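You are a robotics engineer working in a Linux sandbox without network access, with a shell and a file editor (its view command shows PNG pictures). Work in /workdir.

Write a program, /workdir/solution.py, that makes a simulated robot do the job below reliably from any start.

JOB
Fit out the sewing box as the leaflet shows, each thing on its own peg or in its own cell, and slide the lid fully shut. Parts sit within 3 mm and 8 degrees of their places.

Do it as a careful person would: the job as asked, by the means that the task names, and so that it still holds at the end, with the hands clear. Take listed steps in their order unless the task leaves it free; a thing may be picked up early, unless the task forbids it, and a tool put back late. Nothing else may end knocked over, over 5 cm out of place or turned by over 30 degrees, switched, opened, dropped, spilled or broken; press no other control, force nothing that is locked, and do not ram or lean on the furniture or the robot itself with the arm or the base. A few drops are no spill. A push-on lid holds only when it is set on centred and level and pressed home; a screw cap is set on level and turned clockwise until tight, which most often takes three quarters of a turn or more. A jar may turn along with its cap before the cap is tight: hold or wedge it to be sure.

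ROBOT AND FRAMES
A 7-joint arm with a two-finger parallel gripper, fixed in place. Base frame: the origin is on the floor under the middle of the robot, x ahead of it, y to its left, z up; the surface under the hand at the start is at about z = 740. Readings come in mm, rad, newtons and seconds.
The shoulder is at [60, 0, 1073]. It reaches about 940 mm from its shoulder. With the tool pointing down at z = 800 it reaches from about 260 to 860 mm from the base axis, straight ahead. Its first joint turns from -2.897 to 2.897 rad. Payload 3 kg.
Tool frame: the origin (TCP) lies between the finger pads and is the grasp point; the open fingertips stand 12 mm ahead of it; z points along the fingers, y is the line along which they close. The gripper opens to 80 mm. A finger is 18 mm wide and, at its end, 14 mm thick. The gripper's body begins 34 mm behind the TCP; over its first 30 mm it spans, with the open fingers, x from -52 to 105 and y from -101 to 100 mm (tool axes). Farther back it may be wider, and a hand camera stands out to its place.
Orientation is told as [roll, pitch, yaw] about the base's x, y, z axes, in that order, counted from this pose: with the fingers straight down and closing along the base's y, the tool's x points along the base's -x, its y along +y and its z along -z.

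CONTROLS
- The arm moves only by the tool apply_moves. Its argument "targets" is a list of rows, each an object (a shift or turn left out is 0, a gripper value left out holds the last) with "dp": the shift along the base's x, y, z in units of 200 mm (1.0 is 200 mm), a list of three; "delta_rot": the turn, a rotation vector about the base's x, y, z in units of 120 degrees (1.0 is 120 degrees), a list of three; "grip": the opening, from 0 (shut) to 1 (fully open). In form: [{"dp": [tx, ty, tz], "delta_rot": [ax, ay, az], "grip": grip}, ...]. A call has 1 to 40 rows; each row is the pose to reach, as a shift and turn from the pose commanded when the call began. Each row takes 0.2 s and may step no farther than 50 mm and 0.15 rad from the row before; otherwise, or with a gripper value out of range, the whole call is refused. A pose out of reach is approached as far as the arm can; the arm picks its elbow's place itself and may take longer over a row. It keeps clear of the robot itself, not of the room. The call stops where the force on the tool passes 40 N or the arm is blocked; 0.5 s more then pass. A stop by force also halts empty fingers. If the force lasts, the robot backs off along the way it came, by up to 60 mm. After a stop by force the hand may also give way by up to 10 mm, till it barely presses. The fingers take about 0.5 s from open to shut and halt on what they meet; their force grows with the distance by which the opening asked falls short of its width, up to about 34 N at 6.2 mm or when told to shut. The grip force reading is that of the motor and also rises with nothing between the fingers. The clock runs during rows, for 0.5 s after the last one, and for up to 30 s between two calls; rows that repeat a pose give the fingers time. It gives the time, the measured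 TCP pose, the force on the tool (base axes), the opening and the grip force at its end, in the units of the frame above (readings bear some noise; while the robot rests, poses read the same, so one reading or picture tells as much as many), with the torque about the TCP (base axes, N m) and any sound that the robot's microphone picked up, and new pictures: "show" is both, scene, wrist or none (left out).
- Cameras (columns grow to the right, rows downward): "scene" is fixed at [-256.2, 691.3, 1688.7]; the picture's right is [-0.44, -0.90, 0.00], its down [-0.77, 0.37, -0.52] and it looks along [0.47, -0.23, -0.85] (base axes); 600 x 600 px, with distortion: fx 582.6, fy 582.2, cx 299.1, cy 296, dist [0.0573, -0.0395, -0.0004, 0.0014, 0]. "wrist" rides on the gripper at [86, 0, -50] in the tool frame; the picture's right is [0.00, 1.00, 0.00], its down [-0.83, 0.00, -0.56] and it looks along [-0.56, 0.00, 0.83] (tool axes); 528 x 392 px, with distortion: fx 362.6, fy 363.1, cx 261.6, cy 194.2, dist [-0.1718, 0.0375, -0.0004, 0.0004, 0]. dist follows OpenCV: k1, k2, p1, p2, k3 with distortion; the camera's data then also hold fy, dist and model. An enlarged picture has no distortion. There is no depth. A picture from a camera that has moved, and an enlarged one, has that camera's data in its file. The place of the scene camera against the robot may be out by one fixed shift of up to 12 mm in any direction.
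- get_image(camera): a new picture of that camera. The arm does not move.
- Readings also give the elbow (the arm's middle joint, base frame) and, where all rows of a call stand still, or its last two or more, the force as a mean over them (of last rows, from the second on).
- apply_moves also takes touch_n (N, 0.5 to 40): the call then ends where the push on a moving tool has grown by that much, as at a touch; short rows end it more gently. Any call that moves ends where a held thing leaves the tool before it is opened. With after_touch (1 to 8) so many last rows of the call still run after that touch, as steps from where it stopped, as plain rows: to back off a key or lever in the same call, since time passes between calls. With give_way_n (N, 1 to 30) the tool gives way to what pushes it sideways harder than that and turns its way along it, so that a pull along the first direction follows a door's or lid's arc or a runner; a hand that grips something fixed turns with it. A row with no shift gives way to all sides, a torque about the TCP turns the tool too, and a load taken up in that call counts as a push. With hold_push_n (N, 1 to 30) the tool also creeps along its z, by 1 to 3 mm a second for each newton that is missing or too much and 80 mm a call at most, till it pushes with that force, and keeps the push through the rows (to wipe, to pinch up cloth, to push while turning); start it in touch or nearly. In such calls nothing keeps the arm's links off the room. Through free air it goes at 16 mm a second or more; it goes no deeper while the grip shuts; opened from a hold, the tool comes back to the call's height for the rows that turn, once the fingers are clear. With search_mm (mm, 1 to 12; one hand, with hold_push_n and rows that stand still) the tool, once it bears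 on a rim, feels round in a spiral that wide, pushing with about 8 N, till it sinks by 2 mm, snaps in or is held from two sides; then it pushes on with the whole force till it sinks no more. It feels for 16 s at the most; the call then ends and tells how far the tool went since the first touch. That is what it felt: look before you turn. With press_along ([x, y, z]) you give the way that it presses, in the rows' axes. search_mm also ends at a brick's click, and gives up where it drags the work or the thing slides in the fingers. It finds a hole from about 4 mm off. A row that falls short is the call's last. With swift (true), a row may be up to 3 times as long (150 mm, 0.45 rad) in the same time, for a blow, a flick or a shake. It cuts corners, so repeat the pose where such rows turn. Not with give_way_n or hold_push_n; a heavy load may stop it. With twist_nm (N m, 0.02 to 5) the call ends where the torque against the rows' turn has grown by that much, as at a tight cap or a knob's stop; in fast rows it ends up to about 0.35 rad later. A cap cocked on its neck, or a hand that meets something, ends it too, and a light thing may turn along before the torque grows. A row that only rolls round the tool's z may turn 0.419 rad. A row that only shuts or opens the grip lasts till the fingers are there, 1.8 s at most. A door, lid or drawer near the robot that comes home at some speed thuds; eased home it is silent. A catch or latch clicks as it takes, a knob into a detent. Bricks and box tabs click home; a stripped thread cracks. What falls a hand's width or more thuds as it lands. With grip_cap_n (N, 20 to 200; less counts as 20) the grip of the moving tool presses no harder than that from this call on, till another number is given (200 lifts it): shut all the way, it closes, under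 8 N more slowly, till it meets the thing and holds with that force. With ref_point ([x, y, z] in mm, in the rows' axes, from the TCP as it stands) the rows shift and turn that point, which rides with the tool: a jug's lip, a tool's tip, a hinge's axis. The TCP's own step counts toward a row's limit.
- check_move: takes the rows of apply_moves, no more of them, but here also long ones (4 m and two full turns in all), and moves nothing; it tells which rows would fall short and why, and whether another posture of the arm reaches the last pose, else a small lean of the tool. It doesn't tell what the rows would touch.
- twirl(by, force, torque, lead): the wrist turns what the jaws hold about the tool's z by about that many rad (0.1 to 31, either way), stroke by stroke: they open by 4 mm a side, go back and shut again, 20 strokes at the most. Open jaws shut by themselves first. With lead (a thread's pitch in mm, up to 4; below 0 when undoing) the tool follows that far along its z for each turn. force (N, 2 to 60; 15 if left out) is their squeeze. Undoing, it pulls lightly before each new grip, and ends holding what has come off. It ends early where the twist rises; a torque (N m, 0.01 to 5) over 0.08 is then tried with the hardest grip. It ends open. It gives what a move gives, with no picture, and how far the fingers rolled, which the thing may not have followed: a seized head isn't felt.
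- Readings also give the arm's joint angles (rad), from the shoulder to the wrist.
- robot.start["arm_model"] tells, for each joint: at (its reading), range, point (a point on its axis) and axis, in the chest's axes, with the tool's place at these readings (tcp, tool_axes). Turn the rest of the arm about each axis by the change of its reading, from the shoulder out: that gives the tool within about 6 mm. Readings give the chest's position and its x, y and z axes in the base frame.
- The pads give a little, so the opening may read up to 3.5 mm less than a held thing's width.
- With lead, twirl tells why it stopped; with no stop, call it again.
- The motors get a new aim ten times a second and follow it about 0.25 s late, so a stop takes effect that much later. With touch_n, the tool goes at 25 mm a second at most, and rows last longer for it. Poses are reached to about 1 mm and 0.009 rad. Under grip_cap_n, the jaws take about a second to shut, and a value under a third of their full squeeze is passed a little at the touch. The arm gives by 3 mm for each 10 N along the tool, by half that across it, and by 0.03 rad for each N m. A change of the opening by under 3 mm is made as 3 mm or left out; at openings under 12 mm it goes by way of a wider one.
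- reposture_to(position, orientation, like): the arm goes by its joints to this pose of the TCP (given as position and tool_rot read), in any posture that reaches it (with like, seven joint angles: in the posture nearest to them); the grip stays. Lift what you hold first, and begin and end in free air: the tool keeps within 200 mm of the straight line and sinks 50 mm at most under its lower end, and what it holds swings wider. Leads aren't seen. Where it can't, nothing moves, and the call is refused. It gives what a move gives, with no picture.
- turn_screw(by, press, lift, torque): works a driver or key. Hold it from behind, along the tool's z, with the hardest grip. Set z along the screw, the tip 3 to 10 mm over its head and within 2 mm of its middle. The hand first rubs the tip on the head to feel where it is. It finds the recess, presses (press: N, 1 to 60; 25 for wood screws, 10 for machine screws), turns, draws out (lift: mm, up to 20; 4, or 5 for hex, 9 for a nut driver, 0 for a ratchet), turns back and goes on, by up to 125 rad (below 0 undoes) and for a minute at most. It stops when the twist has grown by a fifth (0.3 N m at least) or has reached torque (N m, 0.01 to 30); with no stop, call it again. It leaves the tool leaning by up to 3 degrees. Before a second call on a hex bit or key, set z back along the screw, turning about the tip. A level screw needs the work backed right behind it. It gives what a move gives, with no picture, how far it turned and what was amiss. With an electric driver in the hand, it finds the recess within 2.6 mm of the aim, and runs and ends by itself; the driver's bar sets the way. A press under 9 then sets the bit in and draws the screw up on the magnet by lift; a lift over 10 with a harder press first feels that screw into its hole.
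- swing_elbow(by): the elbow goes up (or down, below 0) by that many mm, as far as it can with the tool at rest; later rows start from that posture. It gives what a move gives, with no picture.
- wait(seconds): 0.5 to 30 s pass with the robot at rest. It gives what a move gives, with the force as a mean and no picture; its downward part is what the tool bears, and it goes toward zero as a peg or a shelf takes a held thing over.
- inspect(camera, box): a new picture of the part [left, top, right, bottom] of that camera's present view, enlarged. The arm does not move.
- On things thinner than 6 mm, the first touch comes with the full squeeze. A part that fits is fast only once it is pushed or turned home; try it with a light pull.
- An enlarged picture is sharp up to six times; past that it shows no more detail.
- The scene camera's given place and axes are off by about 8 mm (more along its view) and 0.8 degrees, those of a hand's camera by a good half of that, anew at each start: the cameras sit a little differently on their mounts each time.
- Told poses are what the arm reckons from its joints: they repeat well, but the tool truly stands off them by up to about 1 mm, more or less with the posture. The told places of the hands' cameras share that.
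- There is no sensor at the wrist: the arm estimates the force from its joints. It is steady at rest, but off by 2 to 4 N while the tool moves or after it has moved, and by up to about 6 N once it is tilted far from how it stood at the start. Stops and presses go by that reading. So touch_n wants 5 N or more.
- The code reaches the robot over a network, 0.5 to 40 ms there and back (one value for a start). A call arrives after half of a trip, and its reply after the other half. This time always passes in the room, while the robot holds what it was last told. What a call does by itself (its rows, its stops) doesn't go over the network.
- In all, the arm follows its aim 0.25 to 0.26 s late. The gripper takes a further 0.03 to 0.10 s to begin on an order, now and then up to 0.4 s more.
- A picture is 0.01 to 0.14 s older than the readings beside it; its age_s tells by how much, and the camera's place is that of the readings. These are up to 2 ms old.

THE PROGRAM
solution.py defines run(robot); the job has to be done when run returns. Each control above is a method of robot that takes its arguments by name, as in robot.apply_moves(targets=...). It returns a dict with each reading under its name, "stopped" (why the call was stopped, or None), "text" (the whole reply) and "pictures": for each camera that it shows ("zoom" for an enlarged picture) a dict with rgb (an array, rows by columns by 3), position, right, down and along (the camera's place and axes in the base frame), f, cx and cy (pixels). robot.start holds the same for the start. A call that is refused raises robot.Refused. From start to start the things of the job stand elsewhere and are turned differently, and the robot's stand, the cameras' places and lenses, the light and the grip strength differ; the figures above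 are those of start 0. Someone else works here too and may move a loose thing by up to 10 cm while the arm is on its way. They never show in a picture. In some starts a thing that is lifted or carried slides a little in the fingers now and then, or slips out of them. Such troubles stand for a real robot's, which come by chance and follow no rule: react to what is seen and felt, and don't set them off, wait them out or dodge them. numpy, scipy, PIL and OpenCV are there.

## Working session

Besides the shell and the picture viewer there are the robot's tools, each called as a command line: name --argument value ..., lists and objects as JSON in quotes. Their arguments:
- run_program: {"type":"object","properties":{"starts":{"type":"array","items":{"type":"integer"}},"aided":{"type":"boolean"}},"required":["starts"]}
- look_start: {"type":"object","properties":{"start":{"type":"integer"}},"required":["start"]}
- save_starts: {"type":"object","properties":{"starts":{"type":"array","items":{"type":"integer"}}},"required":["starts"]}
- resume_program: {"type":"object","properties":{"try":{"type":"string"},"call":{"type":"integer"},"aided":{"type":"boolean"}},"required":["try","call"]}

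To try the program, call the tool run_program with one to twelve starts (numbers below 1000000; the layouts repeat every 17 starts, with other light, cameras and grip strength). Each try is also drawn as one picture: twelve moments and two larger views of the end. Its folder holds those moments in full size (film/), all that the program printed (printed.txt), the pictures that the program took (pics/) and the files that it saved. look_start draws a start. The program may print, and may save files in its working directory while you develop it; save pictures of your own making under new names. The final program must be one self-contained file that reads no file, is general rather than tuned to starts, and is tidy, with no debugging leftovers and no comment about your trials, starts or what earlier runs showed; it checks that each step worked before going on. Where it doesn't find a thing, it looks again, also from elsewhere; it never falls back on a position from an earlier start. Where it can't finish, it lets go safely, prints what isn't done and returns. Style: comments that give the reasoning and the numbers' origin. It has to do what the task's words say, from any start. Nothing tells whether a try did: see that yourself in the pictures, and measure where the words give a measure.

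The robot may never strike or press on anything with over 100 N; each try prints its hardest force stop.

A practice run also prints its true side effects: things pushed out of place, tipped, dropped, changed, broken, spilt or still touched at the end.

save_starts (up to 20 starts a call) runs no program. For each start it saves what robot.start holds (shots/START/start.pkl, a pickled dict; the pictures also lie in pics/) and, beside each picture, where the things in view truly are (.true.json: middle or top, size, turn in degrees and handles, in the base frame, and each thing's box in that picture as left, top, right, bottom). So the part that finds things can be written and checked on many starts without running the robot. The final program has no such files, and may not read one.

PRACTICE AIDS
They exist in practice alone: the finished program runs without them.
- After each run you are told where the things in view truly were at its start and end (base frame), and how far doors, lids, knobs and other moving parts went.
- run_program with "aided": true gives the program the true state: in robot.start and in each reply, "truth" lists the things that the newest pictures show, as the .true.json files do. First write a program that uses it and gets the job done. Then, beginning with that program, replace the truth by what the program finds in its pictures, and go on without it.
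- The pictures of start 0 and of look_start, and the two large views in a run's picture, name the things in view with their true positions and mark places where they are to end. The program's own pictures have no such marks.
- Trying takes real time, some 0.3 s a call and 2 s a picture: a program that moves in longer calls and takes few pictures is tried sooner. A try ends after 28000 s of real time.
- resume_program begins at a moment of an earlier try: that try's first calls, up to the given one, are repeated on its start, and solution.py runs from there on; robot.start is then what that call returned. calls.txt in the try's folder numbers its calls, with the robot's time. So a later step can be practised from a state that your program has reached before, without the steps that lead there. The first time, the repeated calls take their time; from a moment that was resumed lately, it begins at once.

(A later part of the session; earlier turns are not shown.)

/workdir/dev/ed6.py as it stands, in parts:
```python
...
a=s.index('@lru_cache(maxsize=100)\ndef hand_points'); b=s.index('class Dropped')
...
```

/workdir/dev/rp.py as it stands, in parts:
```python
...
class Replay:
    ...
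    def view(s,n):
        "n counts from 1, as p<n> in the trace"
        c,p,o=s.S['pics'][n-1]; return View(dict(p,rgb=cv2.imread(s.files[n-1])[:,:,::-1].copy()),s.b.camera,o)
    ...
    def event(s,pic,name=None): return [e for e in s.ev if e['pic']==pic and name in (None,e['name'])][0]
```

```bash
cd /workdir && sed -n 1,480p src/g_job.py
```

```text
# --------------------------------------------------------------------- job

ASTRAY = 6.0        # a part that is farther than this from its place isn't on its seat


class Place:
    """A seat on the last of some bases: the box, the block in the box, or the holder.

    Where the fingers don't fit beside a part, it is let go up to drop mm above
    its seat; guided tells that a peg or groove then leads it down.
    """

    def __init__(self, bases, seat, drop=0, guided=True):
        self.bases, self.seat, self.drop, self.guided = bases, seat, drop, guided

    @property
    def pose(self):
        return self.bases[-1].pose @ self.seat


class Fitting(Part):
    """A part that has a place of its own."""

    def __init__(self, kind, *place):
        super().__init__(kind)
        self.place = Place(*place)

    @property
    def home(self):
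        return self.place.pose

    def errors(self):
        """How far it is from its place: mm and degrees, infinite if that isn't known."""
        if self.pose is None or self.place.bases[-1].pose is None:
            return np.inf, np.inf
        home = self.home
        pose = self.kind.nearest(self.pose, home)
        degrees = angle(pose[:3, 2], home[:3, 2]) if self.kind.is_round else np.degrees(norm(rotvec(home, pose)))
        return norm(self.middle - carry(home, self.shape.middle)), degrees

    def way_home(self):
        """The level shift that would bring it over its place."""
        return (carry(self.home, self.shape.middle) - self.middle) * (1, 1, 0)

    def is_home(self):
        """Within the task's 3 mm and 8 degrees, less a little for the measuring."""
        mm, degrees = self.errors()
        return mm < 2.5 and degrees < 7

    def settle(self):
        """Once home it rests level on its seat: keep only the measured shift and heading."""
        off = inv(self.home) @ self.kind.nearest(self.pose, self.home)
        self.pose = self.home @ shift(*off[:2, 3]) @ turn(Z, heading(off[:3, 0]))


def leaflet_steps(box):
    """The parts in the leaflet's order, each with its place as the leaflet shows it.
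    A divider's x points away from the tall wall at one of its ends."""
    block = Fitting(BLOCK, [box], shift(0, CELL_Y, FLOOR), 22, False)
    return [
        Fitting(LONG, [box], shift(0, LONG_Y, FLOOR)),
        *(Fitting(SHORT, [box], shift(x, CELL_Y, FLOOR) @ turn(Z, 90)) for x in (-SHORT_X, SHORT_X)),
        *(Fitting(reel, [box], shift(x, PEG_Y, FLOOR), 23.5) for reel, x in zip(REELS, PEG_XS)),
        Fitting(THIMBLE, [box], shift(POST_X, PEG_Y, POST_SEAT), 10),
        block,
        *(Fitting(BOBBIN, [box, block], shift(*pin, BLOCK_TOP), 9.5) for pin in PINS),
        Fitting(TAPE, [box], shift(CELL_X, CELL_Y, FLOOR), 22, False),
        Fitting(CUSHION, [box], shift(-CELL_X, CELL_Y, FLOOR), 30, False),
    ]


class Job:
    def __init__(self, robot):
        self.box, self.lid, self.rack = Part(BOX), Part(LID), Part(RACK)
        self.steps = leaflet_steps(self.box)
        self.bench = Bench(robot, self.box, self.lid, [self.rack, *self.steps])
        self.arm = self.bench.arm
        self.width = 0.0            # of the held part between the pads
        self.bias = np.eye(4)       # by which the picture misplaces the held part
        self.failed = []            # tool poses that have failed for the present part
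        self.parked = set()         # the parts that have been set on a free spot
        # Heights of the lid's nose over the sill, try by try: the grooves' mouth is 6 mm high, the lid 3.
        self.lid_lifts = itertools.cycle((1.7, 0.8, 2.6))

    # ---- planning

    def takes(self, part):
        """The options for taking the part from where it is by its usual grips."""
        pose, kind = part.pose, part.kind
        if len(kind.alike) >= len(SPINS) and abs(pose[2, 2]) < 0.998:
            # Spin a leaning round thing in thought so that one of the grips closes level.
            pose = pose @ turn(Z, heading(pose[2, :2]))
        # The pads need not stand square to a small lying thing: closing, they swing it round.
        swings = np.array([0, -15, 15] if part.can_roll and part.shape.radius < 20 else [0])
        poses = [nudge(pose, np.r_[0, 0, 0, 0, 0, np.radians(swing)], part.middle) @ same
                 for swing in swings for same in kind.alike]
        costs, rolls = np.repeat(abs(swings) / 3, len(kind.alike)), (0,) if kind is LID else (0, -8, 8, -16, 16)
        return Options(kind.grips, poses, costs, self.bench.obstacles(part), PLAY, self.failed, rolls)

    def gives(self, part, place, grips, count):
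        """The options for letting the part go at count heights over a seat; the pads open by 2 mm each."""
        drops = np.r_[np.linspace(0, place.drop, count if place.drop else 1), place.drop + np.r_[0.7, 1.5, 3]]
        poses = [shift(z=drop + 0.3) @ place.pose @ same for drop in drops for same in part.kind.alike]
        costs = drops * (0.15 if place.guided else 0.5) + 6 * np.maximum(drops - place.drop, 0)
        return Options(grips, poses, np.repeat(costs, len(part.kind.alike)), self.bench.obstacles(part), 4)

    def parks(self, part, grips, tilt):
        """The options for setting the part down on a free spot of the board: upright (tilt 0), lying (90),
        or as the upright hand holds it (None).  The camera leaves the hand no quarter turn close to the
        board, so a round part may be let go leaning, by up to half the angle at which it would topple."""
        bench, shape, gap = self.bench, part.shape, 0.3
        spots = carry(bench.board, grid(np.arange(-330, 331, 15), np.arange(-150, 151, 15), [BOARD_HEIGHT]))
        awkward = abs(span(spots) - 540) / 12
        if tilt is None:        # the fingertips may then reach lower than the part
            rests, gap = [(DOWN @ inv(grips[0].pose), 0)], 4
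        elif part.kind.is_round:
            leans = np.arange(0, heading([shape.middle[2], shape.solids[:, 3].max()]) / 2 + 1, 15)
            rests = [(turn(Y, side * (tilt + lean)), lean / 10) for lean in leans for side in (-1, 1)]
        else:
            rests = [(turn(X, -tilt), 0)] + [(turn(X, tilt), 6)] * bool(tilt)
            rests += [(turn(Y, side * tilt), 0) for side in (-1, 1) if tilt and part.kind is BLOCK]
        poses, costs = [], []
        for (rest, cost), spun in itertools.product(rests, SPINS):
            rest = part.kind.grounded(rest)
            rest = spun @ shift(*-carry(rest, shape.middle)[:2]) @ rest
            if not poses or not part.kind.is_round:
                points = spots[:, None] + carry(rest, shape.skin[:14])
                room = distance(bench.things(part), points, 70).min(1)
                inward = (BOARD_HALF - abs(carry(inv(bench.board), points)[..., :2])).min((1, 2))
                scores = np.where((room > 6) & (inward > 5), room + np.minimum(inward, 50) - awkward, -np.inf)
            poses.append(shift(*spots[scores.argmax()] + gap * Z) @ rest)
            costs.append(cost if np.isfinite(scores.max()) else np.inf)
        return Options(grips, poses, costs, bench.obstacles(part), 8, self.failed)

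    def slots(self, part):
        """The places in which a divider may stand on end in the holder's free slots."""
        on_end = shift(z=SLOT_FLOOR + part.shape.solids[:, 3].max()) @ turn(Z, 90) @ turn(Y, 90)
        others = self.bench.known(part, self.rack)
        return [Place([self.rack], shift(x) @ on_end @ shift(z=-DIVIDER_HEIGHT / 2) @ twin)
                for x in SLOT_XS for twin in (np.eye(4), *part.kind.twins)
                if self.rack.pose is not None and distance(others, carry(self.rack.pose, [(x, 0, 20)]), 8) == 8]

    def plan_aside(self, part, takes):
        """A plan to stand the part on a free spot, and the place if it needs one for that.
        Upside down, or lying in a tight spot, it may have to be laid down first.  A flat divider
        offers only its long edges, and held so it can only be stood on end, in the holder."""
        grips = takes.grips
        upright, lying = (Plan(takes, self.parks(part, grips, tilt)) for tilt in (0, 90))
        choices = [(upright.cost, upright, None), (lying.cost + (100 if part in self.parked else 12), lying, None)]
        if np.isinf(upright.cost) and part.kind in (LONG, SHORT) and abs(part.pose[2, 0]) < 0.7:
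            for slot in self.slots(part):
                plan = Plan(takes, self.gives(part, slot, grips, 1))
                choices.append((plan.cost, plan, slot))
        if len(grips) == 1:
            plan = Plan(takes, self.parks(part, grips, None))
            choices.append((plan.cost + 200, plan, None))
        return min(choices, key=lambda choice: choice[0])[1:]

    def choose(self, part, takes):
        """A plan for the part's next move, and the place where that ends (None for a free spot)."""
        gives = self.gives(part, part.place, takes.grips, 9)
        direct, ideal = Plan(takes, gives), Plan(gives)
        # Setting it down on the way is a second move, worth it only for a much better plan.
        if direct.cost > ideal.cost + 9:
            aside, place = self.plan_aside(part, takes)
            if aside.cost + ideal.cost < direct.cost:
                return aside, place
        return direct, part.place

    # ---- handling

    def grasp(self, part, plan, views):
        """Grip the part; False if it has moved since the views or isn't held as planned."""
        arm, bench, width = self.arm, self.bench, plan.grip.width
        relative = inv(part.pose) @ plan.tools[0]
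        opening = width + PLAY + 2 * np.clip(plan.rooms[0] - 3, 0, 4)
        if bench.travel(shift(z=50) @ plan.tools[0], opening):
            view, cover = bench.snap(), bench.cover(part)
            pose = refine(part.shape, part.pose, [view] + views, spread_of(0.5, 15 / part.shape.radius), cover)
            in_sight = view.sees(carry(pose, part.kind.core), cover).mean() > 0.5
            if in_sight and likeness(part.kind, pose, [view], cover) < 0.2:
                return False
            tool = pose @ relative
            arm.go(shift(z=45) @ tool)
            if arm.feel(tool) or norm(arm.pose[:3, 3] - tool[:3, 3]) < 1.5:
                arm.grip(0)
                if plan.grip.least < arm.opening < width + 2:
                    planned = inv(plan.grip.pose)
                    bench.held, bench.hold = part, inv(arm.pose) @ tool @ planned
                    bench.hold[1, 3] = planned[1, 3]        # the pads have centred it
                    self.width, self.bias, arm.load = width, np.eye(4), arm.opening
                    return True
                arm.grip(opening)
            arm.rise(50)
        self.failed.append(plan.tools[0])
        return False

    def let_go(self, opening):
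        bench = self.bench
        bench.held.pose, bench.held = self.arm.pose @ bench.hold, None
        self.arm.grip(opening)
        self.arm.rise(50)

    @contextlib.contextmanager
    def carrying(self):
        """A part that slips out on the way is looked for under where the hand then was."""
        try:
            yield
        except Dropped:
            self.let_go(0)

    def transfer(self, part, views, plan, place):
        if self.grasp(part, plan, views):
            with self.carrying():
                self.arm.rise(45)
                if place:
                    self.set_in(part, place, plan.tools[-1])
                else:
                    self.set_down(part, plan)

    def measure_hold(self, view):
        """See how the part sits in the fingers.  One view tells distance poorly, so the part is taken
        to slide only as gravity pulls it, to pivot between the pads, or to rock on a narrow flange.
        The greater changes are tried while there is doubt, and have to fit clearly better."""
        bench, fits = self.bench, []
        part, axes, pads = bench.held, view.tool[:3, :3], carry(view.tool, (0, 0, TIP - 5))
        along = np.c_[np.cross(axes[:, 1], Z), axes[:, 1], Z]
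        changes = [(0.6, 0, 0, 1), (4, 0, 0, 0.8)] + [(2, 0, pivot, 0.7) for pivot in (-8, 8, -16, 16, -24, 24)]
        changes += [(2, rock, 0, 0.7) for rock in (-6, 6, -12, 12) if part.kind.is_round]
        for mm, rock, pivot, handicap in changes:
            if (rock or pivot) and best_of(fits)[0] > SURE:
                break
            start = nudge(part.pose @ self.bias, np.r_[0, 0, 0, axes @ np.radians([rock, pivot, 0])], pads)
            # The lid's knob sits square between the pads, more exactly than the picture could tell.
            askew = 0.02 if part is self.lid else 2.5 if rock else 0.5
            degrees = askew, mm * min(1.7, 120 / part.shape.radius), askew
            spread = spread_of((0.3, 0.3, mm), degrees, along, axes, part.middle - pads)
            pose = refine(part.shape, start, [view], spread)
            fits.append((handicap * likeness(part.kind, pose, [view], held=True), pose @ inv(self.bias)))
        score, pose = best_of(fits)
        if score > 0.15:
            part.pose = pose
            if part.kind is TAPE:       # closing, the pads may have rolled it
                align_tab(part, [view])
            bench.hold = inv(view.tool) @ part.pose
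        return score

    def carry_to(self, tool):
        """Take the held part there and measure it in the fingers; gives the view."""
        self.bench.travel(tool)
        view = self.bench.snap()
        self.measure_hold(view)
        return view

    def aim_at(self, part, place, tool):
        """Hold the part over its place until one picture from there has measured both.
        Gives the plan for letting it go, or None."""
        bench, doubtful = self.bench, list(place.bases)
        for _ in range(4):
            foot = carry(tool @ bench.hold, part.shape.skin)[:, 2].min()
            view = self.carry_to(shift(z=self.box.pose[2, 3] + RIM + 13 - foot) @ tool)
            lost = [base for base in place.bases if not bench.track(base, [view]) and base in doubtful]
            for base in lost:
                doubtful.remove(base)
                bench.relocate(base)
            gives = self.gives(part, place, [Grip(inv(bench.hold), self.width)], 30)
            gives.prefer(tool)
            plan = Plan(gives)
            if np.isinf(plan.cost):
                break
            tool = plan.tools[0]
            if not lost and norm((tool - view.tool)[:2, 3]) < 10 and norm(rotvec(view.tool, tool)) < 0.3:
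                return plan
        return None

    def lower_divider(self, part, goal):
        """A divider has 0.5 mm of play at each end.  So it is dipped in at the tall wall
        first, laid against that wall, and only then levelled and led down into its ribs."""
        arm, home = self.arm, part.home
        end, dip = part.shape.solids[:, 0].min(), 2 * (part.kind is LONG)
        way = []
        for x, z, degrees in ((2, 60, dip), (2, 40, dip), (-1, 40, dip), (-1, 37, dip / 3), (-0.5, 30, 0)):
            change = shift(end + x, 0, z) @ turn(Y, -degrees) @ shift(-end)
            way += route(way[-1] if way else arm.aim, home @ change @ inv(home) @ goal, 2.5 if z < 60 else 10)
        # The bevels need some push to guide it; it is down when it meets the floor.
        if arm.follow(way, touch_n=12):
            arm.feel(shift(z=-2) @ goal, touch=12)
        return arm.pose[2, 3] < goal[2, 3] + 8

    def set_in(self, part, place, tool):
        """Aim the held part by a picture and lower it by feel.  If it strikes something twice,
        it is tried a little to each side; a divider has no room for that."""
        arm, in_grooves = self.arm, part.kind in (LONG, SHORT) and place is part.place
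        for aside in [(0, 0)] * 2 + [(0, 1.2), (0, -1.2), (1.2, 0), (-1.2, 0)] * (not in_grooves):
            plan = self.aim_at(part, place, tool)
            if plan is None:
                break
            tool = plan.tools[0]
            goal = shift(*aside) @ tool
            arm.go(raised(goal, arm.aim[2, 3]))
            if (self.lower_divider(part, goal) if in_grooves
                    else arm.feel(goal, 25) or arm.pose[2, 3] < goal[2, 3] + 1.5):
                self.let_go(self.width + 4 + 2 * np.clip(plan.rooms[0] - 3, 0, 3))
                part.pose = place.pose
                return
        self.set_down(part)

    def set_down(self, part, plan=None):
        """Set the held part on a free spot, to be taken again from there."""
        arm, bench = self.arm, self.bench
        for _ in range(3):
            for tilt in (0, 90, None):
                if plan is None or np.isinf(plan.cost):
                    plan = Plan(self.parks(part, [Grip(inv(bench.hold), self.width)], tilt))
            if np.isinf(plan.cost):
                break
            planned = plan.tools[-1]
            goal = planned @ inv(plan.grip.pose)
            self.carry_to(shift(z=25 + part.shape.radius / 3) @ planned)
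            tool = part.kind.nearest(goal, planned @ bench.hold) @ inv(bench.hold)
            if not arm.stalled:
                arm.feel(raised(tool, arm.aim[2, 3]), 0)
                # 12 N level a divider that has pivoted between the pads.
                arm.feel(shift(z=-0.8) @ tool, touch=12)
            if not arm.stalled:
                self.let_go(self.width + 12)
                self.parked.add(part)
                return
            self.failed.append(planned)
            plan = None
        raise Stuck(f"there is no way to set the {part.kind.name} down")

    def drag(self, part, way):
        """Move a part along under the shut fingertips, which press 2.5 mm (about 8 N) into it; False if the
        hand has no room.  A lying part rolls along their face as far as along the floor.  They may be off
        its middle, or lean and bear on one edge, as long as it stays under them."""
        arm, bench, shape, axis = self.arm, self.bench, part.shape, part.pose[:3, 2]
        enter, leave = shape.spans(shape.middle[None], part.pose[2:3, :3], 0)
        top, base = (leave[leave > enter].max() - 2.5) * Z, shift(*part.middle) @ turn(Z, heading(axis) + 90)
        leans, closings = (range(-30, 31, 15), range(0, 360, 90)) if part.can_roll else ([0], range(0, 360, 15))
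        bearings = [(0, x) for x in range(-8, 9, 4)] + [(s * tilt, s * 9) for tilt in (15, 30, 50) for s in (-1, 1)]
        starts, ends = [], []
        for lean, closing, (tilt, x), y in itertools.product(leans, closings, bearings, (0, -5, 5, -10, 10)):
            face = base @ turn(Y, lean)
            tool = face @ pinch(top, closing, tilt, 0, 0).pose @ shift(x, y)
            roll = face[:3, 0] * (base[:3, 0] @ way) / 2 * part.can_roll
            if (abs(roll @ tool[:3, :2]) + np.abs([x, y]) < (9.1, 14)).all():
                cost = np.hypot(x, y) / 2 + (0 if part.can_roll else abs(tilt))
                starts.append(Grip(shift(*-roll) @ tool, 0, cost))
                ends.append(Grip(shift(*way + roll) @ tool, 0))
        plan = Plan(*(Options(tips, [np.eye(4)], 0, bench.obstacles(part), 0, self.failed) for tips in (starts, ends)))
        if np.isinf(plan.cost):
            return False
        start, end = plan.tools
        if bench.travel(shift(z=35) @ start, 0) and arm.feel(shift(z=4) @ start):
            arm.follow(route(arm.aim, start, 1) + route(start, end, 2) + [end] * 2)
            part.pose = shift(*way) @ part.pose
        else:
            self.failed.append(start)
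        arm.rise(50)
        return True

    def advance(self, part, views, aside):
        """Make the part's next move, to a free spot if aside is true; False if there is none.
        Where its usual grips don't fit, or barely (a good one costs under 10), any other will do
        to get it to a free spot.  Failing that it is dragged toward where one would fit."""
        takes, obstacles = self.takes(part), self.bench.obstacles(part)
        plan, place = self.plan_aside(part, takes) if aside else self.choose(part, takes)
        doubt = np.inf if np.isinf(plan.cost) else part.kind.is_round * (Plan(takes).cost + 3 * len(self.failed))
        if doubt > 18:
            grip, _ = find_grip(part, obstacles, self.failed, 0)
            if grip.cost < doubt:
                other = self.plan_aside(part, Options([grip], [part.pose], 0, obstacles, PLAY))
                if np.isfinite(other[0].cost):
                    (plan, place), doubt = other, grip.cost + 3 * len(self.failed)
        if doubt > 22:
            grip, way = find_grip(part, obstacles, self.failed, 15)
            ways = [unit(way) * min(norm(way), mm) for mm in (18, 10)]
            if grip.cost + 6 < doubt and norm(way) > 2 and any(self.drag(part, step) for step in ways):
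                return True
        if np.isfinite(plan.cost):
            self.transfer(part, views, plan, place)
        return np.isfinite(plan.cost)

    def make_room(self, part):
        """Move a loose neighbour away from a part that the hand can't get at; False if there is none to move."""
        def gap(other):
            return distance([part], carry(other.pose, other.shape.skin), 100).min()

        loose = [other for other in self.bench.known(part) if other in self.steps and not other.is_home()]
        for other in sorted(loose, key=gap):
            if gap(other) < 60 and (views := self.bench.locate(other)) and self.advance(other, views, True):
                self.bench.locate(other)
                return True
        return False

    def is_seated(self, part, views):
        """Whether the views show the part down on its seat; if so, its pose is measured.  It is half
        hidden there, so a fit that keeps it on the seat counts unless a free one is clearly better."""
        bench, cover, before = self.bench, self.bench.cover(part), part.pose
        mm, starts = (0.6, [(0, 0)]) if part.place.guided else (2.5, [(0, 0), (5, 0), (-5, 0), (0, 5), (0, -5)])
        spread = spread_of((mm, mm, 0.4), (0.3, 0.3, mm))
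        poses = [refine(part.shape, part.home @ shift(*start), views, spread, cover) for start in starts]
        score, part.pose = best_of((likeness(part.kind, pose, views, cover), pose) for pose in poses)
        # An empty seat gives a likeness under 0.1.
        if score > 0.17:
            rivals = [bench.fit(part, views)] + (bench.find(part, views, part.middle, 25) if score < 0.6 else [])
            if score > 0.8 * best_of(rivals)[0]:
                return True
            part.pose = best_of(rivals)[1]
            if part.is_home():
                part.settle()
                return True
        part.pose = before
        return False

    def check_seat(self, part):
        views = self.bench.look_at_part(part, part.home)
        self.bench.follow_bases(part.place.bases, views)
        return self.is_seated(part, views)

    def install(self, part):
        """Move the part until a look shows it in its place; False if that doesn't come about."""
        bench, self.failed = self.bench, []
        needed = {SHORT: LONG, BOBBIN: BLOCK}.get(part.kind)      # what holds it has to be in first
        if any(other.kind is needed and other.errors()[0] > ASTRAY for other in self.steps):
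            return False
        self.arm.swing_elbow(300)       # left to itself, it drifts to one side
        # A part that nothing guides may bounce aside; the worse it has, the more drags that is worth.
        worth = iter(() if part.place.guided else (1.6, 1.9, 2.5, 2.5))
        for _ in range(14):
            if part.pose is not None and norm(part.way_home()) < 20 and self.check_seat(part):
                if norm(part.way_home()) > next(worth, np.inf) and self.drag(part, part.way_home()):
                    continue
                if part.is_home():
                    return True
            views = bench.locate(part)
            if not views:       # it may have fallen into its place, where little of it shows
                return self.check_seat(part) and part.is_home()
            if part.is_home():
                part.settle()
                return True
            # Where the tape's tab doesn't show, it will on a free spot.
            hidden = part.kind is TAPE and not bench.find_tab(part, views) and part not in self.parked
            mm, degrees = part.errors()
            in_cell = 2 < norm(part.way_home()) and mm < 20 and degrees < 7 and not part.place.guided
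            if not (in_cell and self.drag(part, part.way_home()) or self.advance(part, views, hidden)
                    or mm > ASTRAY and self.make_room(part)):
                return False
        return False

    def recheck(self):
        """Before the lid goes on: see that no part was put out of place by a later one."""
        bench = self.bench
        views = bench.look_at(carry(self.box.pose, [(0, 0, FLOOR)]), 220, bench.cover(), 3)
        bench.follow_bases([self.box], views)
        for part in self.steps:
            if not (part.is_home() and self.is_seated(part, views) and part.is_home()):
                self.install(part)

    # ---- the lid

    def lid_pose(self, depth, lift=0.5):
        """The lid with its nose so far into the grooves, and so high over the sill."""
        return self.box.pose @ shift(MOUTH_X + LID_HALF - depth, 0, SILL + lift)

    def lid_depth(self):
        """How far the lid is in its grooves; 0 if it is elsewhere."""
        start = self.lid_pose(0)
        x, y, z = carry(inv(start) @ self.lid.pose, (KNOB_X, 0, 0))
        return KNOB_X - x if np.hypot(y, z) < 4 and norm(rotvec(start, self.lid.pose)) < 0.1 else 0

    def lid_lies_flat(self):
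        return self.lid.middle[2] < self.box.pose[2, 3] + 18

    def measure_lid(self):
        """Views of the lid; none if it isn't found.  Where it is up on the box, that is measured too, and
        once more from elsewhere if the lid seems to miss the grooves: little of the box shows under it."""
        bench = self.bench
        if (views := bench.locate(self.lid)) and not self.lid_lies_flat():
```

```bash
cd /workdir/dev && sed -n 255,285p ../src/d_things.py; sed -n 165,185p ../src/d_things.py; cat > t94.py <<'E'
from rp import *
R=Replay('039_start94')
ims=[]
for n in (107,108,109,112,113,114,118,119,120):
    v=R.view(n)
    e=R.event(109 if n<111 else 114 if n<117 else 120,'tab') if False else None
    ims.append(cv2.imread(R.files[n-1]))
rows=[np.hstack(ims[i:i+3]) for i in (0,3,6)]
cv2.imwrite('/workdir/v/a.png',np.vstack(rows))
print(set(e['name'] for e in R.ev))
E
OMP_NUM_THREADS=1 timeout 200 python3 t94.py
```

```text
    borne = -5 < foot < BOARD_HEIGHT + 5 or foot > 0 and distance(others, points - 4 * Z, 2).min() < 1
    inside = [other for other in others if (distance([other], points, 1) < -1.5).mean() > 0.1]
    if any(isinstance(other, Part) and other.kind.colour == kind.colour for other in inside):
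        return 0.2
    return (1 if pose[2, 2] > -0.5 else 0.75 if kind is BLOCK else 0.9) * (1 if borne and not inside else 0.6)


def align_tab(tape, views):
    """Turn the tape measure's pose by up to 20 degrees, to where the views that face its tab show that best."""
    def fit(pose):
        matches = match_all(facing, TAB, pose, [tape], 1.0)
        return sum(m.support().sum() for m in matches) / (20 + sum(m.count for m in matches))

    facing = [view for view in views if abs(heading(carry(inv(tape.pose), view.eye) - TAB.middle)) < 80]
    tape.pose = max((tape.pose @ turn(Z, degrees) for degrees in sorted(range(-20, 21), key=abs)), key=fit)


def outline_in(view, shape, pose):
    """A few pixels of a thing's outline, and the factors that make the picture's grain negative along it."""
    sight = unit((view.eye - carry(pose, shape.middle)) @ pose[:3, :3])
    starts, ends = view.project(carry(pose, shape.sketch(tuple(np.rint(8 * sight)))))
    return starts, (unit(ends - starts) @ [1, -1j]) ** 2


def propose(kind, count, view, level, allowed, cover):
    """Rough poses, with scores, where one view shows something like this kind resting
    at the given level in one of its first count stances; allowed(points) limits where."""
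    mask, shape, probes = view.mask(kind.colour), kind.shape, kind.probes[:count]
    scale = view.scale(view.meet(view.centre[None], level)[0])
    size = 2 * round(4 * scale) + 1
    seeds = cv2.morphologyEx(mask, cv2.MORPH_OPEN, np.ones((3, 3)))
              *((roll, pitch, 360, 36) for roll in (0, 60, 90, 120) for pitch in (22, 45))], (8, 4, 4),
             alike=[np.eye(4)] + DIVIDER_TURNS, grips=divider_grips(SHORT_HALF, (0, -12, 12)))
# Tumbled, the block may rest on a side, on its pins, or (at 132 degrees) on two pins and an edge.
BLOCK = Kind("bobbin block", block_shape(), "wood",
             [(0, 0, 180, 30), (180, 0, 180, 18),
              *((*tilts, 360, 36) for tilt in (20, 42, 65, 90, 112, 132, 156) for tilts in ((tilt, 0), (0, tilt)))], 4,
             [half_turn(X, BLOCK_TOP / 2)], [np.eye(4), half_turn(Z)], grips=block_grips())
REELS = [spool_kind(f"{colour} reel", colour, 12.95, 12.1, 34, 2, 3.9)
         for colour in ("pink", "orange", "green", "purple")]
BOBBIN = spool_kind("bobbin", "cream", 10.1, 9.3, 11.7, 1, 3.1)
THIMBLE = Kind("thimble", thimble_shape(), "brass", [UPRIGHT, LEANING, (86, 0, 360, 24), (180, 0, 0, 1)], 7,
               [half_turn(X, 10.4)], SPINS, grips=barrel_grips(16.5, 1, 17, TILTS + list(range(135, 226, 15)))
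               + waist_grips(16.5, 10, (0, 4, 8), STEEP_TILTS + [105]))
# The pads keep 30 degrees away from the tape's tab, which is at its x.
TAPE = Kind("tape measure", tape_shape(), "yellow", [UPRIGHT, LEANING, (90, 0, 180, 12)],
            grips=barrel_grips(50, 3, 15, (-45, -30, -15, -7, 0, 7, 15, 30, 45), np.r_[-60:61:10, 120:241:10]))
TAB = Shape(0.6).brick((24.8, 28), (-2.8, 2.8), (5.2, 12.8))
CUSHION = Kind("pincushion", cushion_shape(), "red", [UPRIGHT, LEANING, (90, 0, 360, 16)], above=17,
               alike=stances((0, 0, 360, 36)), grips=barrel_grips(49.6, 0, 13.7, TILTS))


{'stock', 'let', 'track', 'recheck', 'pick', 'seat', 'locate', 'hold'}
```

View /workdir/v/a.png

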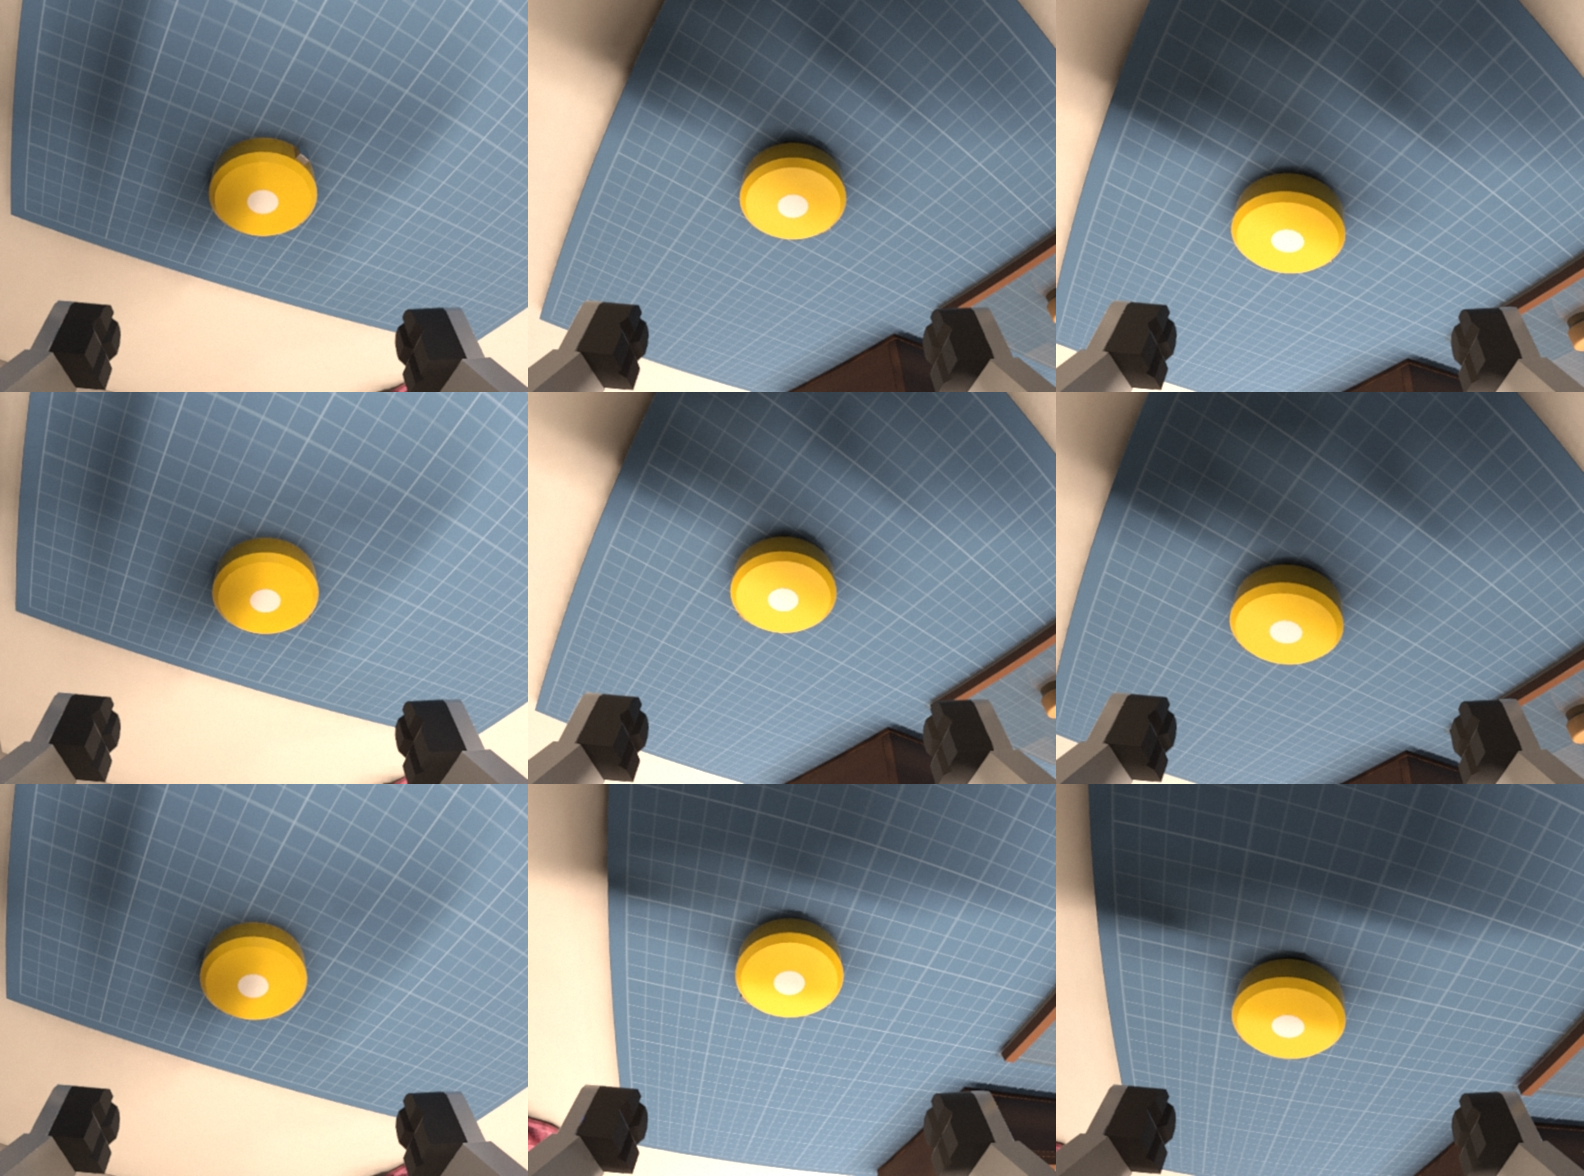

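```bash
cd /workdir/dev && ls -t | head -40; ls | grep -i tab; sed -n 95,175p ../src/c_vision.py; cat trace.py | head -150
```

```text
t94.py
t80d.py
t80c.py
ed25.py
tloc4.py
ed24.py
tstock.py
ed23.py
ed22.py
tloc3.py
tloc2.py
ed21.py
tloc.py
ed20.py
tth3.py
tth2.py
tth.pkl
tth.py
t80b.py
t80.py
t84c.py
t84b.py
t84.py
unused.py
t3.py
t1.py
ed8.py
t2.py
dr.py
z6.py
trace.py
ed7.py
z5.py
ed6.py
z4.py
tb.py
h_c.py
z3.py
ed5.py
z2.py
    @property
    def pose(self):
        return self.told @ self.camera.error

    @property
    def eye(self):
        return self.pose[:3, 3]

    def project(self, points):
        pose = self.pose
        local = (points - pose[:3, 3]) @ pose[:3, :3]
        return self.f * local[..., :2] / np.maximum(local[..., 2:], 1) + self.centre

    def meet(self, pixels, z):
        """Where the lines of sight through these pixels reach height z."""
        rays = np.c_[(pixels - self.centre) / self.f, np.ones(len(pixels))] @ self.pose[:3, :3].T
        return self.eye + rays * (z - self.eye[2]) / np.minimum(rays[:, 2:], -1e-3)

    def scale(self, point):
        """Pixels per mm at a point."""
        return self.f / max((point - self.eye) @ self.pose[:3, 2], 20)

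    def sees(self, points, cover=()):
        """Which points are in the picture and behind neither fingers nor cover."""
        seen = sample(self.valid, self.project(points))
        screens = [(thing.shape, thing.pose) for thing in cover]
        for shape, pose in screens + [(self.fingers, self.tool)] * bool(self.fingers):
            if not seen.any():
                break
            back = inv(pose)
            local, eye = carry(back, points[seen]), carry(back, self.eye)
            if shape is self.fingers or (norm(np.cross(unit(local - eye), shape.middle - eye), axis=1)
                                         < shape.radius).any():
                seen[seen] = ~shape.hides(local, eye)
        return seen

    def from_above(self, image, z):
        """The image laid on the level z, as a plan of the robot's surroundings."""
        corners = np.float32([(0, 0), (400, 0), (400, 300), (0, 300)])
        onto = np.float32((self.meet(corners, z)[:, :2] + PLAN_HALF) / PLAN_STEP)
        size = (2 * PLAN_HALF // PLAN_STEP,) * 2
        return cv2.warpPerspective(image * self.valid, cv2.getPerspectiveTransform(corners, onto), size)

    @cached_property
    def tones(self):
        """The picture with the root taken, so that edges in shade count too."""
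        return cv2.GaussianBlur(np.sqrt(self.rgb.astype(np.float32) + 4), (0, 0), 0.7)

    def mask(self, colour):
        """How much each pixel has this colour, from 0 to 255."""
        if colour not in self.masks:
            rgb = cv2.GaussianBlur(self.rgb, (0, 0), 0.8) * self.camera.gains.astype(np.float32)
            hue, saturation, _ = cv2.split(cv2.cvtColor(rgb, cv2.COLOR_RGB2HSV))
            if colour == "cream":
                # A bobbin is about 0.07 warmer than the table, wood 0.3 or more.
                warmer = warmth(rgb) - self.camera.table_warmth
                share = ramp(warmer, 0.015, 0.04) * ramp(warmer, 0.27, 0.2)
                share *= 1 - self.plain_felt(share)
            else:
                low, high, least = COLOURS[colour]
                off = abs(wrap(hue - (low + high) / 2)) - (high - low) / 2
                share = ramp(off, 3, -3) * ramp(saturation, least - 0.06, least + 0.06)
            if colour == "brass":
                share = np.maximum(share, self.rgb[..., 1] > 235)       # it mirrors the lamps
            self.masks[colour] = (255 * share).astype(np.uint8)
        return self.masks[colour]

    def plain_felt(self, cream):
        """The felt in the box is cream too: patches wider than a bobbin, where their brightness is even."""
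        size = 2 * round(15 * self.scale(self.meet(self.centre[None], TABLE)[0])) + 1
        felt = cv2.morphologyEx(cv2.medianBlur(np.uint8(cream > 0.5), 7), cv2.MORPH_OPEN, np.ones((size, size)))
        grey = cv2.GaussianBlur(self.rgb[..., 1], (0, 0), 1.2)
        return felt * ramp(abs(grey / (cv2.medianBlur(grey, size) + 0.5) - 1), 0.12, 0.06)

    @cached_property
    def plain_board(self):
        """Pixels well inside the board, whose printed grid is no edge of a thing."""
        board = cv2.morphologyEx(self.mask("board"), cv2.MORPH_CLOSE, np.ones((3, 3)))
        return cv2.erode(board, np.ones((5, 5))) > 200

    @cached_property


# ======================= development trace (not part of the final program)
import time as _time, pickle as _pickle, traceback as _tb, resource as _res
np.set_printoptions(suppress=True, precision=1, linewidth=200)
_S = {"pics": [], "events": [], "job": None, "truth": [], "clock": 0}
_out = open("trace.txt", "w")
def _say(*a):
    print(f"[{_S['clock']:.0f}s p{len(_S['pics'])}]", *a, file=_out, flush=True)
class _Spy:
    def __init__(self, robot): self.r = robot; self.start = robot.start; self.Refused = robot.Refused
    def __getattr__(self, name):
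        def call(**k):
            r = getattr(self.r, name)(**k); _S["clock"] = r.get("clock", _S["clock"])
            _S["force"] = r.get("ft_force", _S.get("force"))
            if name == "reposture_to" or (name == "swing_elbow" and k["by"] < 0): _say("   POSTURE", name, _S.get("q"), np.degrees(r["joint angles"]).round(), r["position"], r["stopped"])
            if "joint angles" in r: _S["q"] = np.degrees(r["joint angles"]).round()
            for c, p in r.get("pictures", {}).items():
                _S["pics"].append((c, {a: b for a, b in p.items() if a != "rgb"}, _S["job"].arm.opening if _S["job"] else 80))
            if r.get("truth"): _S["truth"] = r["truth"]
            if name == "apply_moves" and (r["stopped"] or "out of reach" in r["text"]):
                _say("   STOP", str(r["stopped"])[:110], r["position"], r["ft_force"], r["gripper_width"], [l[:150] for l in r["text"].split("\n") if "reach" in l or "sound" in l])
            elif name == "apply_moves" and "sound" in r["text"]:
                _say("   ", [l[:150] for l in r["text"].split("\n") if "sound" in l])
            if name == "check_move" and _S.get("cm", 0) < 3: _S["cm"] = _S.get("cm", 0) + 1; _say("check", {a: b for a, b in r.items() if a != "pictures"})
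            return r
        return call
def _event(name, part=None, **k):
    b = _S["job"].bench
    _S["events"].append(dict(name=name, pic=len(_S["pics"]), part=None if part is None else b.parts.index(part), poses=[None if p.pose is None else p.pose.copy() for p in b.parts],
        held=None if b.held is None else b.parts.index(b.held), hold=None if b.hold is None else b.hold.copy(), tool=b.arm.pose.copy(), truth=_S["truth"], **k))
def _true(part):
    key = {"box": "sewing box", "divider holder": "XX", "bobbin": "cream bobbin", "tape measure": "tape"}.get(part.kind.name, part.kind.name.replace(" reel", " silk"))
    ts = [t for t in _S["truth"] if key in t["name"]]
    if not ts or part.pose is None: return ""
    t = min(ts, key=lambda t: norm(part.middle - t["centre"]))
    return f"| est-true {part.middle - t['centre']} tilt {t['tilt']} yaw {t['yaw']}"
def _where(part):
    if part.pose is None: return "NONE"
    return f"{carry(inv(_S['job'].box.pose), part.middle)} tilt {angle(part.pose[:3, 2], Z):.0f} yaw {heading(part.pose[:3, 0]):.0f}"
def _tool(T):
    return f"(tilt {angle(T[:3, 2], -Z):.0f} spin {spin(T):.0f} r {norm((T[:3, 3] - SHOULDER)[:2]):.0f})"
def _wrap(cls, name, after):
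    if not hasattr(cls, name): return
    f = getattr(cls, name)
    def g(self, *a, **k):
        before = _S["job"].bench.hold if _S["job"] else None
        r = f(self, *a, **k); _S["before"] = before; after(self, r, *a); return r
    setattr(cls, name, g)
def _stock(b, r):
    _S["camera"] = (b.camera.error, b.camera.gains, b.camera.table_warmth); _S["clarity"] = b.camera.clarity; _S["board"] = b.board
    _S["extras"] = [[(t.shape.solids, t.pose) for t in ts] for ts in (b.ground, b.leaflet, b.clutter)]
    _say("stock box", b.box.pose[:3, 3], "offset", b.arm.offset, " ".join(_S.pop("sc", [])), f"clarity {b.camera.clarity:.2f}", "leaflet", len(b.leaflet), "missing", [p.kind.name for p in b.parts if p.pose is None]); _event("stock")
_wrap(Bench, "take_stock", _stock)
_wrap(Bench, "fit", lambda b, r, part, *a: _S.setdefault("sc", []).append(f"fit{r[0]:.2f}"))
_wrap(Bench, "find", lambda b, r, part, *a: _S.setdefault("sc", []).append("find" + ",".join(f"{x[0]:.2f}" for x in r[:3])))
def _loc(b, r, part, *a):
    e = part.errors() if r and hasattr(part, "errors") else (99, 0)
    _say("locate", part.kind.name, " ".join(_S.pop("sc", [])[-6:]), _where(part) if e[0] > 9 else f"HOME err {e[0]:.1f} mm {e[1]:.1f} deg {carry(inv(part.home), part.middle) - part.shape.middle}", _true(part)); _event("locate", part)
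_wrap(Bench, "locate", _loc)
_wrap(Job, "choose", lambda j, r, part, *a: _say(f"  plan final={r[1] is part.place}{"" if r[1] in (None, part.place) else " SLOT"} cost {r[0].cost:.1f} grip {r[0].grip.cost:.1f} w {r[0].grip.width} rooms {np.array(r[0].rooms)}", *map(_tool, r[0].tools)))
_wrap(Job, "grasp", lambda j, r, part, *a: (_say("  grasp", r, "opening", j.arm.opening), _event("pick", part)))
def _hold(j, r, view):
    h0, h1, m = _S["before"], j.bench.hold, j.bench.held.shape.middle
    _say(f"  hold {r:.2f} moved {view.tool[:3, :3] @ (carry(h1, m) - carry(h0, m))} turned {np.degrees(rotvec(h0, h1))} w {j.arm.opening}", _true(j.bench.held)); _event("hold", j.bench.held)
_wrap(Job, "measure_hold", _hold)
def _track(b, r, part, views):
    last = _S.get("box"); _S["box"] = b.box.pose
    if not r or (last is not None and norm((last - b.box.pose)[:3, 3]) > 0.9): _say("  track", part.kind.name, r, f"{likeness(part.kind, part.pose, views, b.cover(part)):.2f}", b.box.pose[:3, 3], f"{heading(b.box.pose[:3, 0]):.1f}"); _event("track", part)
_wrap(Bench, "track", _track)
_wrap(Bench, "box_shift", lambda b, r, *a: _say(f"  watch [{norm(r):.1f}] marks", len(b.box_marks(a[0])), len(b.box_marks(a[1])), "force", _S["force"]))
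_wrap(Job, "drag", lambda j, r, part, way: _say("  drag", r, part.kind.name, way))
_wrap(Job, "make_room", lambda j, r, part: _say("  make_room", r))
_fg = find_grip
def find_grip(part, obstacles, shunned, roam):
    g, way = _fg(part, obstacles, shunned, roam)
    _say(f"  search roam {roam} cost {g.cost:.1f} w {g.width:.1f} least {g.least:.1f} way {way @ _S['job'].box.pose[:3, :3]}", _tool(part.pose @ g.pose)); return g, way
def _seat(j, r, part, views):
    sc = " ".join(_S.pop("sc", [])[-3:]); e = part.errors()
    if part.pose is None: _say("seat NONE", part.kind.name)
    elif len(views) < 3 or not r or not part.is_home(): _say("seat" if len(views) < 3 else "reseat", part.kind.name, sc, f"s{likeness(part.kind, part.pose, views, j.bench.cover(part)):.2f}", "HOME" if r else "NOT", f"err {e[0]:.1f} mm {e[1]:.1f} deg {carry(inv(part.home), part.middle) - part.shape.middle}", _true(part))
    _event("seat", part)
_wrap(Job, "is_seated", _seat)
_wrap(Bench, "find_tab", lambda b, r, part, *a: _say("  tab", r, _where(part), _true(part)))
_wrap(Job, "lid_depth", lambda j, r: _say(f"  lid depth {r:.1f}", carry(inv(j.lid_pose(0)), j.lid.pose[:3, 3]), np.degrees(rotvec(j.lid_pose(0), j.lid.pose))))
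_wrap(Job, "recheck", lambda j, r: (_say("recheck", " ".join(_S.pop("sc", [])), [f"{p.errors()[0]:.1f}" for p in j.steps]), _event("recheck")))
_let = Job.let_go
def _let_go(self, *a):
    part = self.bench.held; P = self.arm.pose @ self.bench.hold
    _say("  let go" if a[0] else "  DROPPED", "off home", carry(inv(part.home), carry(P, part.shape.middle)) - part.shape.middle if hasattr(part, "home") else "", "force", _S["force"], "q", np.degrees(self.arm.joints).round().astype(int)[[2,4,5]]); _event("let", part)
    return _let(self, *a)
Job.let_go = _let_go
_init = Job.__init__
def _new(self, robot):
    _init(self, robot); _S["job"] = self
    if _ONLY is not None: self.steps = [p for i, p in enumerate(self.steps) if i in _ONLY]
Job.__init__ = _new
_run = run
def run(robot):
    try:
        _run(_Spy(robot))
    except Exception:
        _say(_tb.format_exc()); print(_tb.format_exc()[-600:])
    finally:
        u = _res.getrusage(_res.RUSAGE_SELF); _say(f"end cpu {u.ru_utime:.0f}s mem {u.ru_maxrss / 1000:.0f} MB")
        _S.pop("job"); _pickle.dump(_S, open("trace.pkl", "wb"))
```

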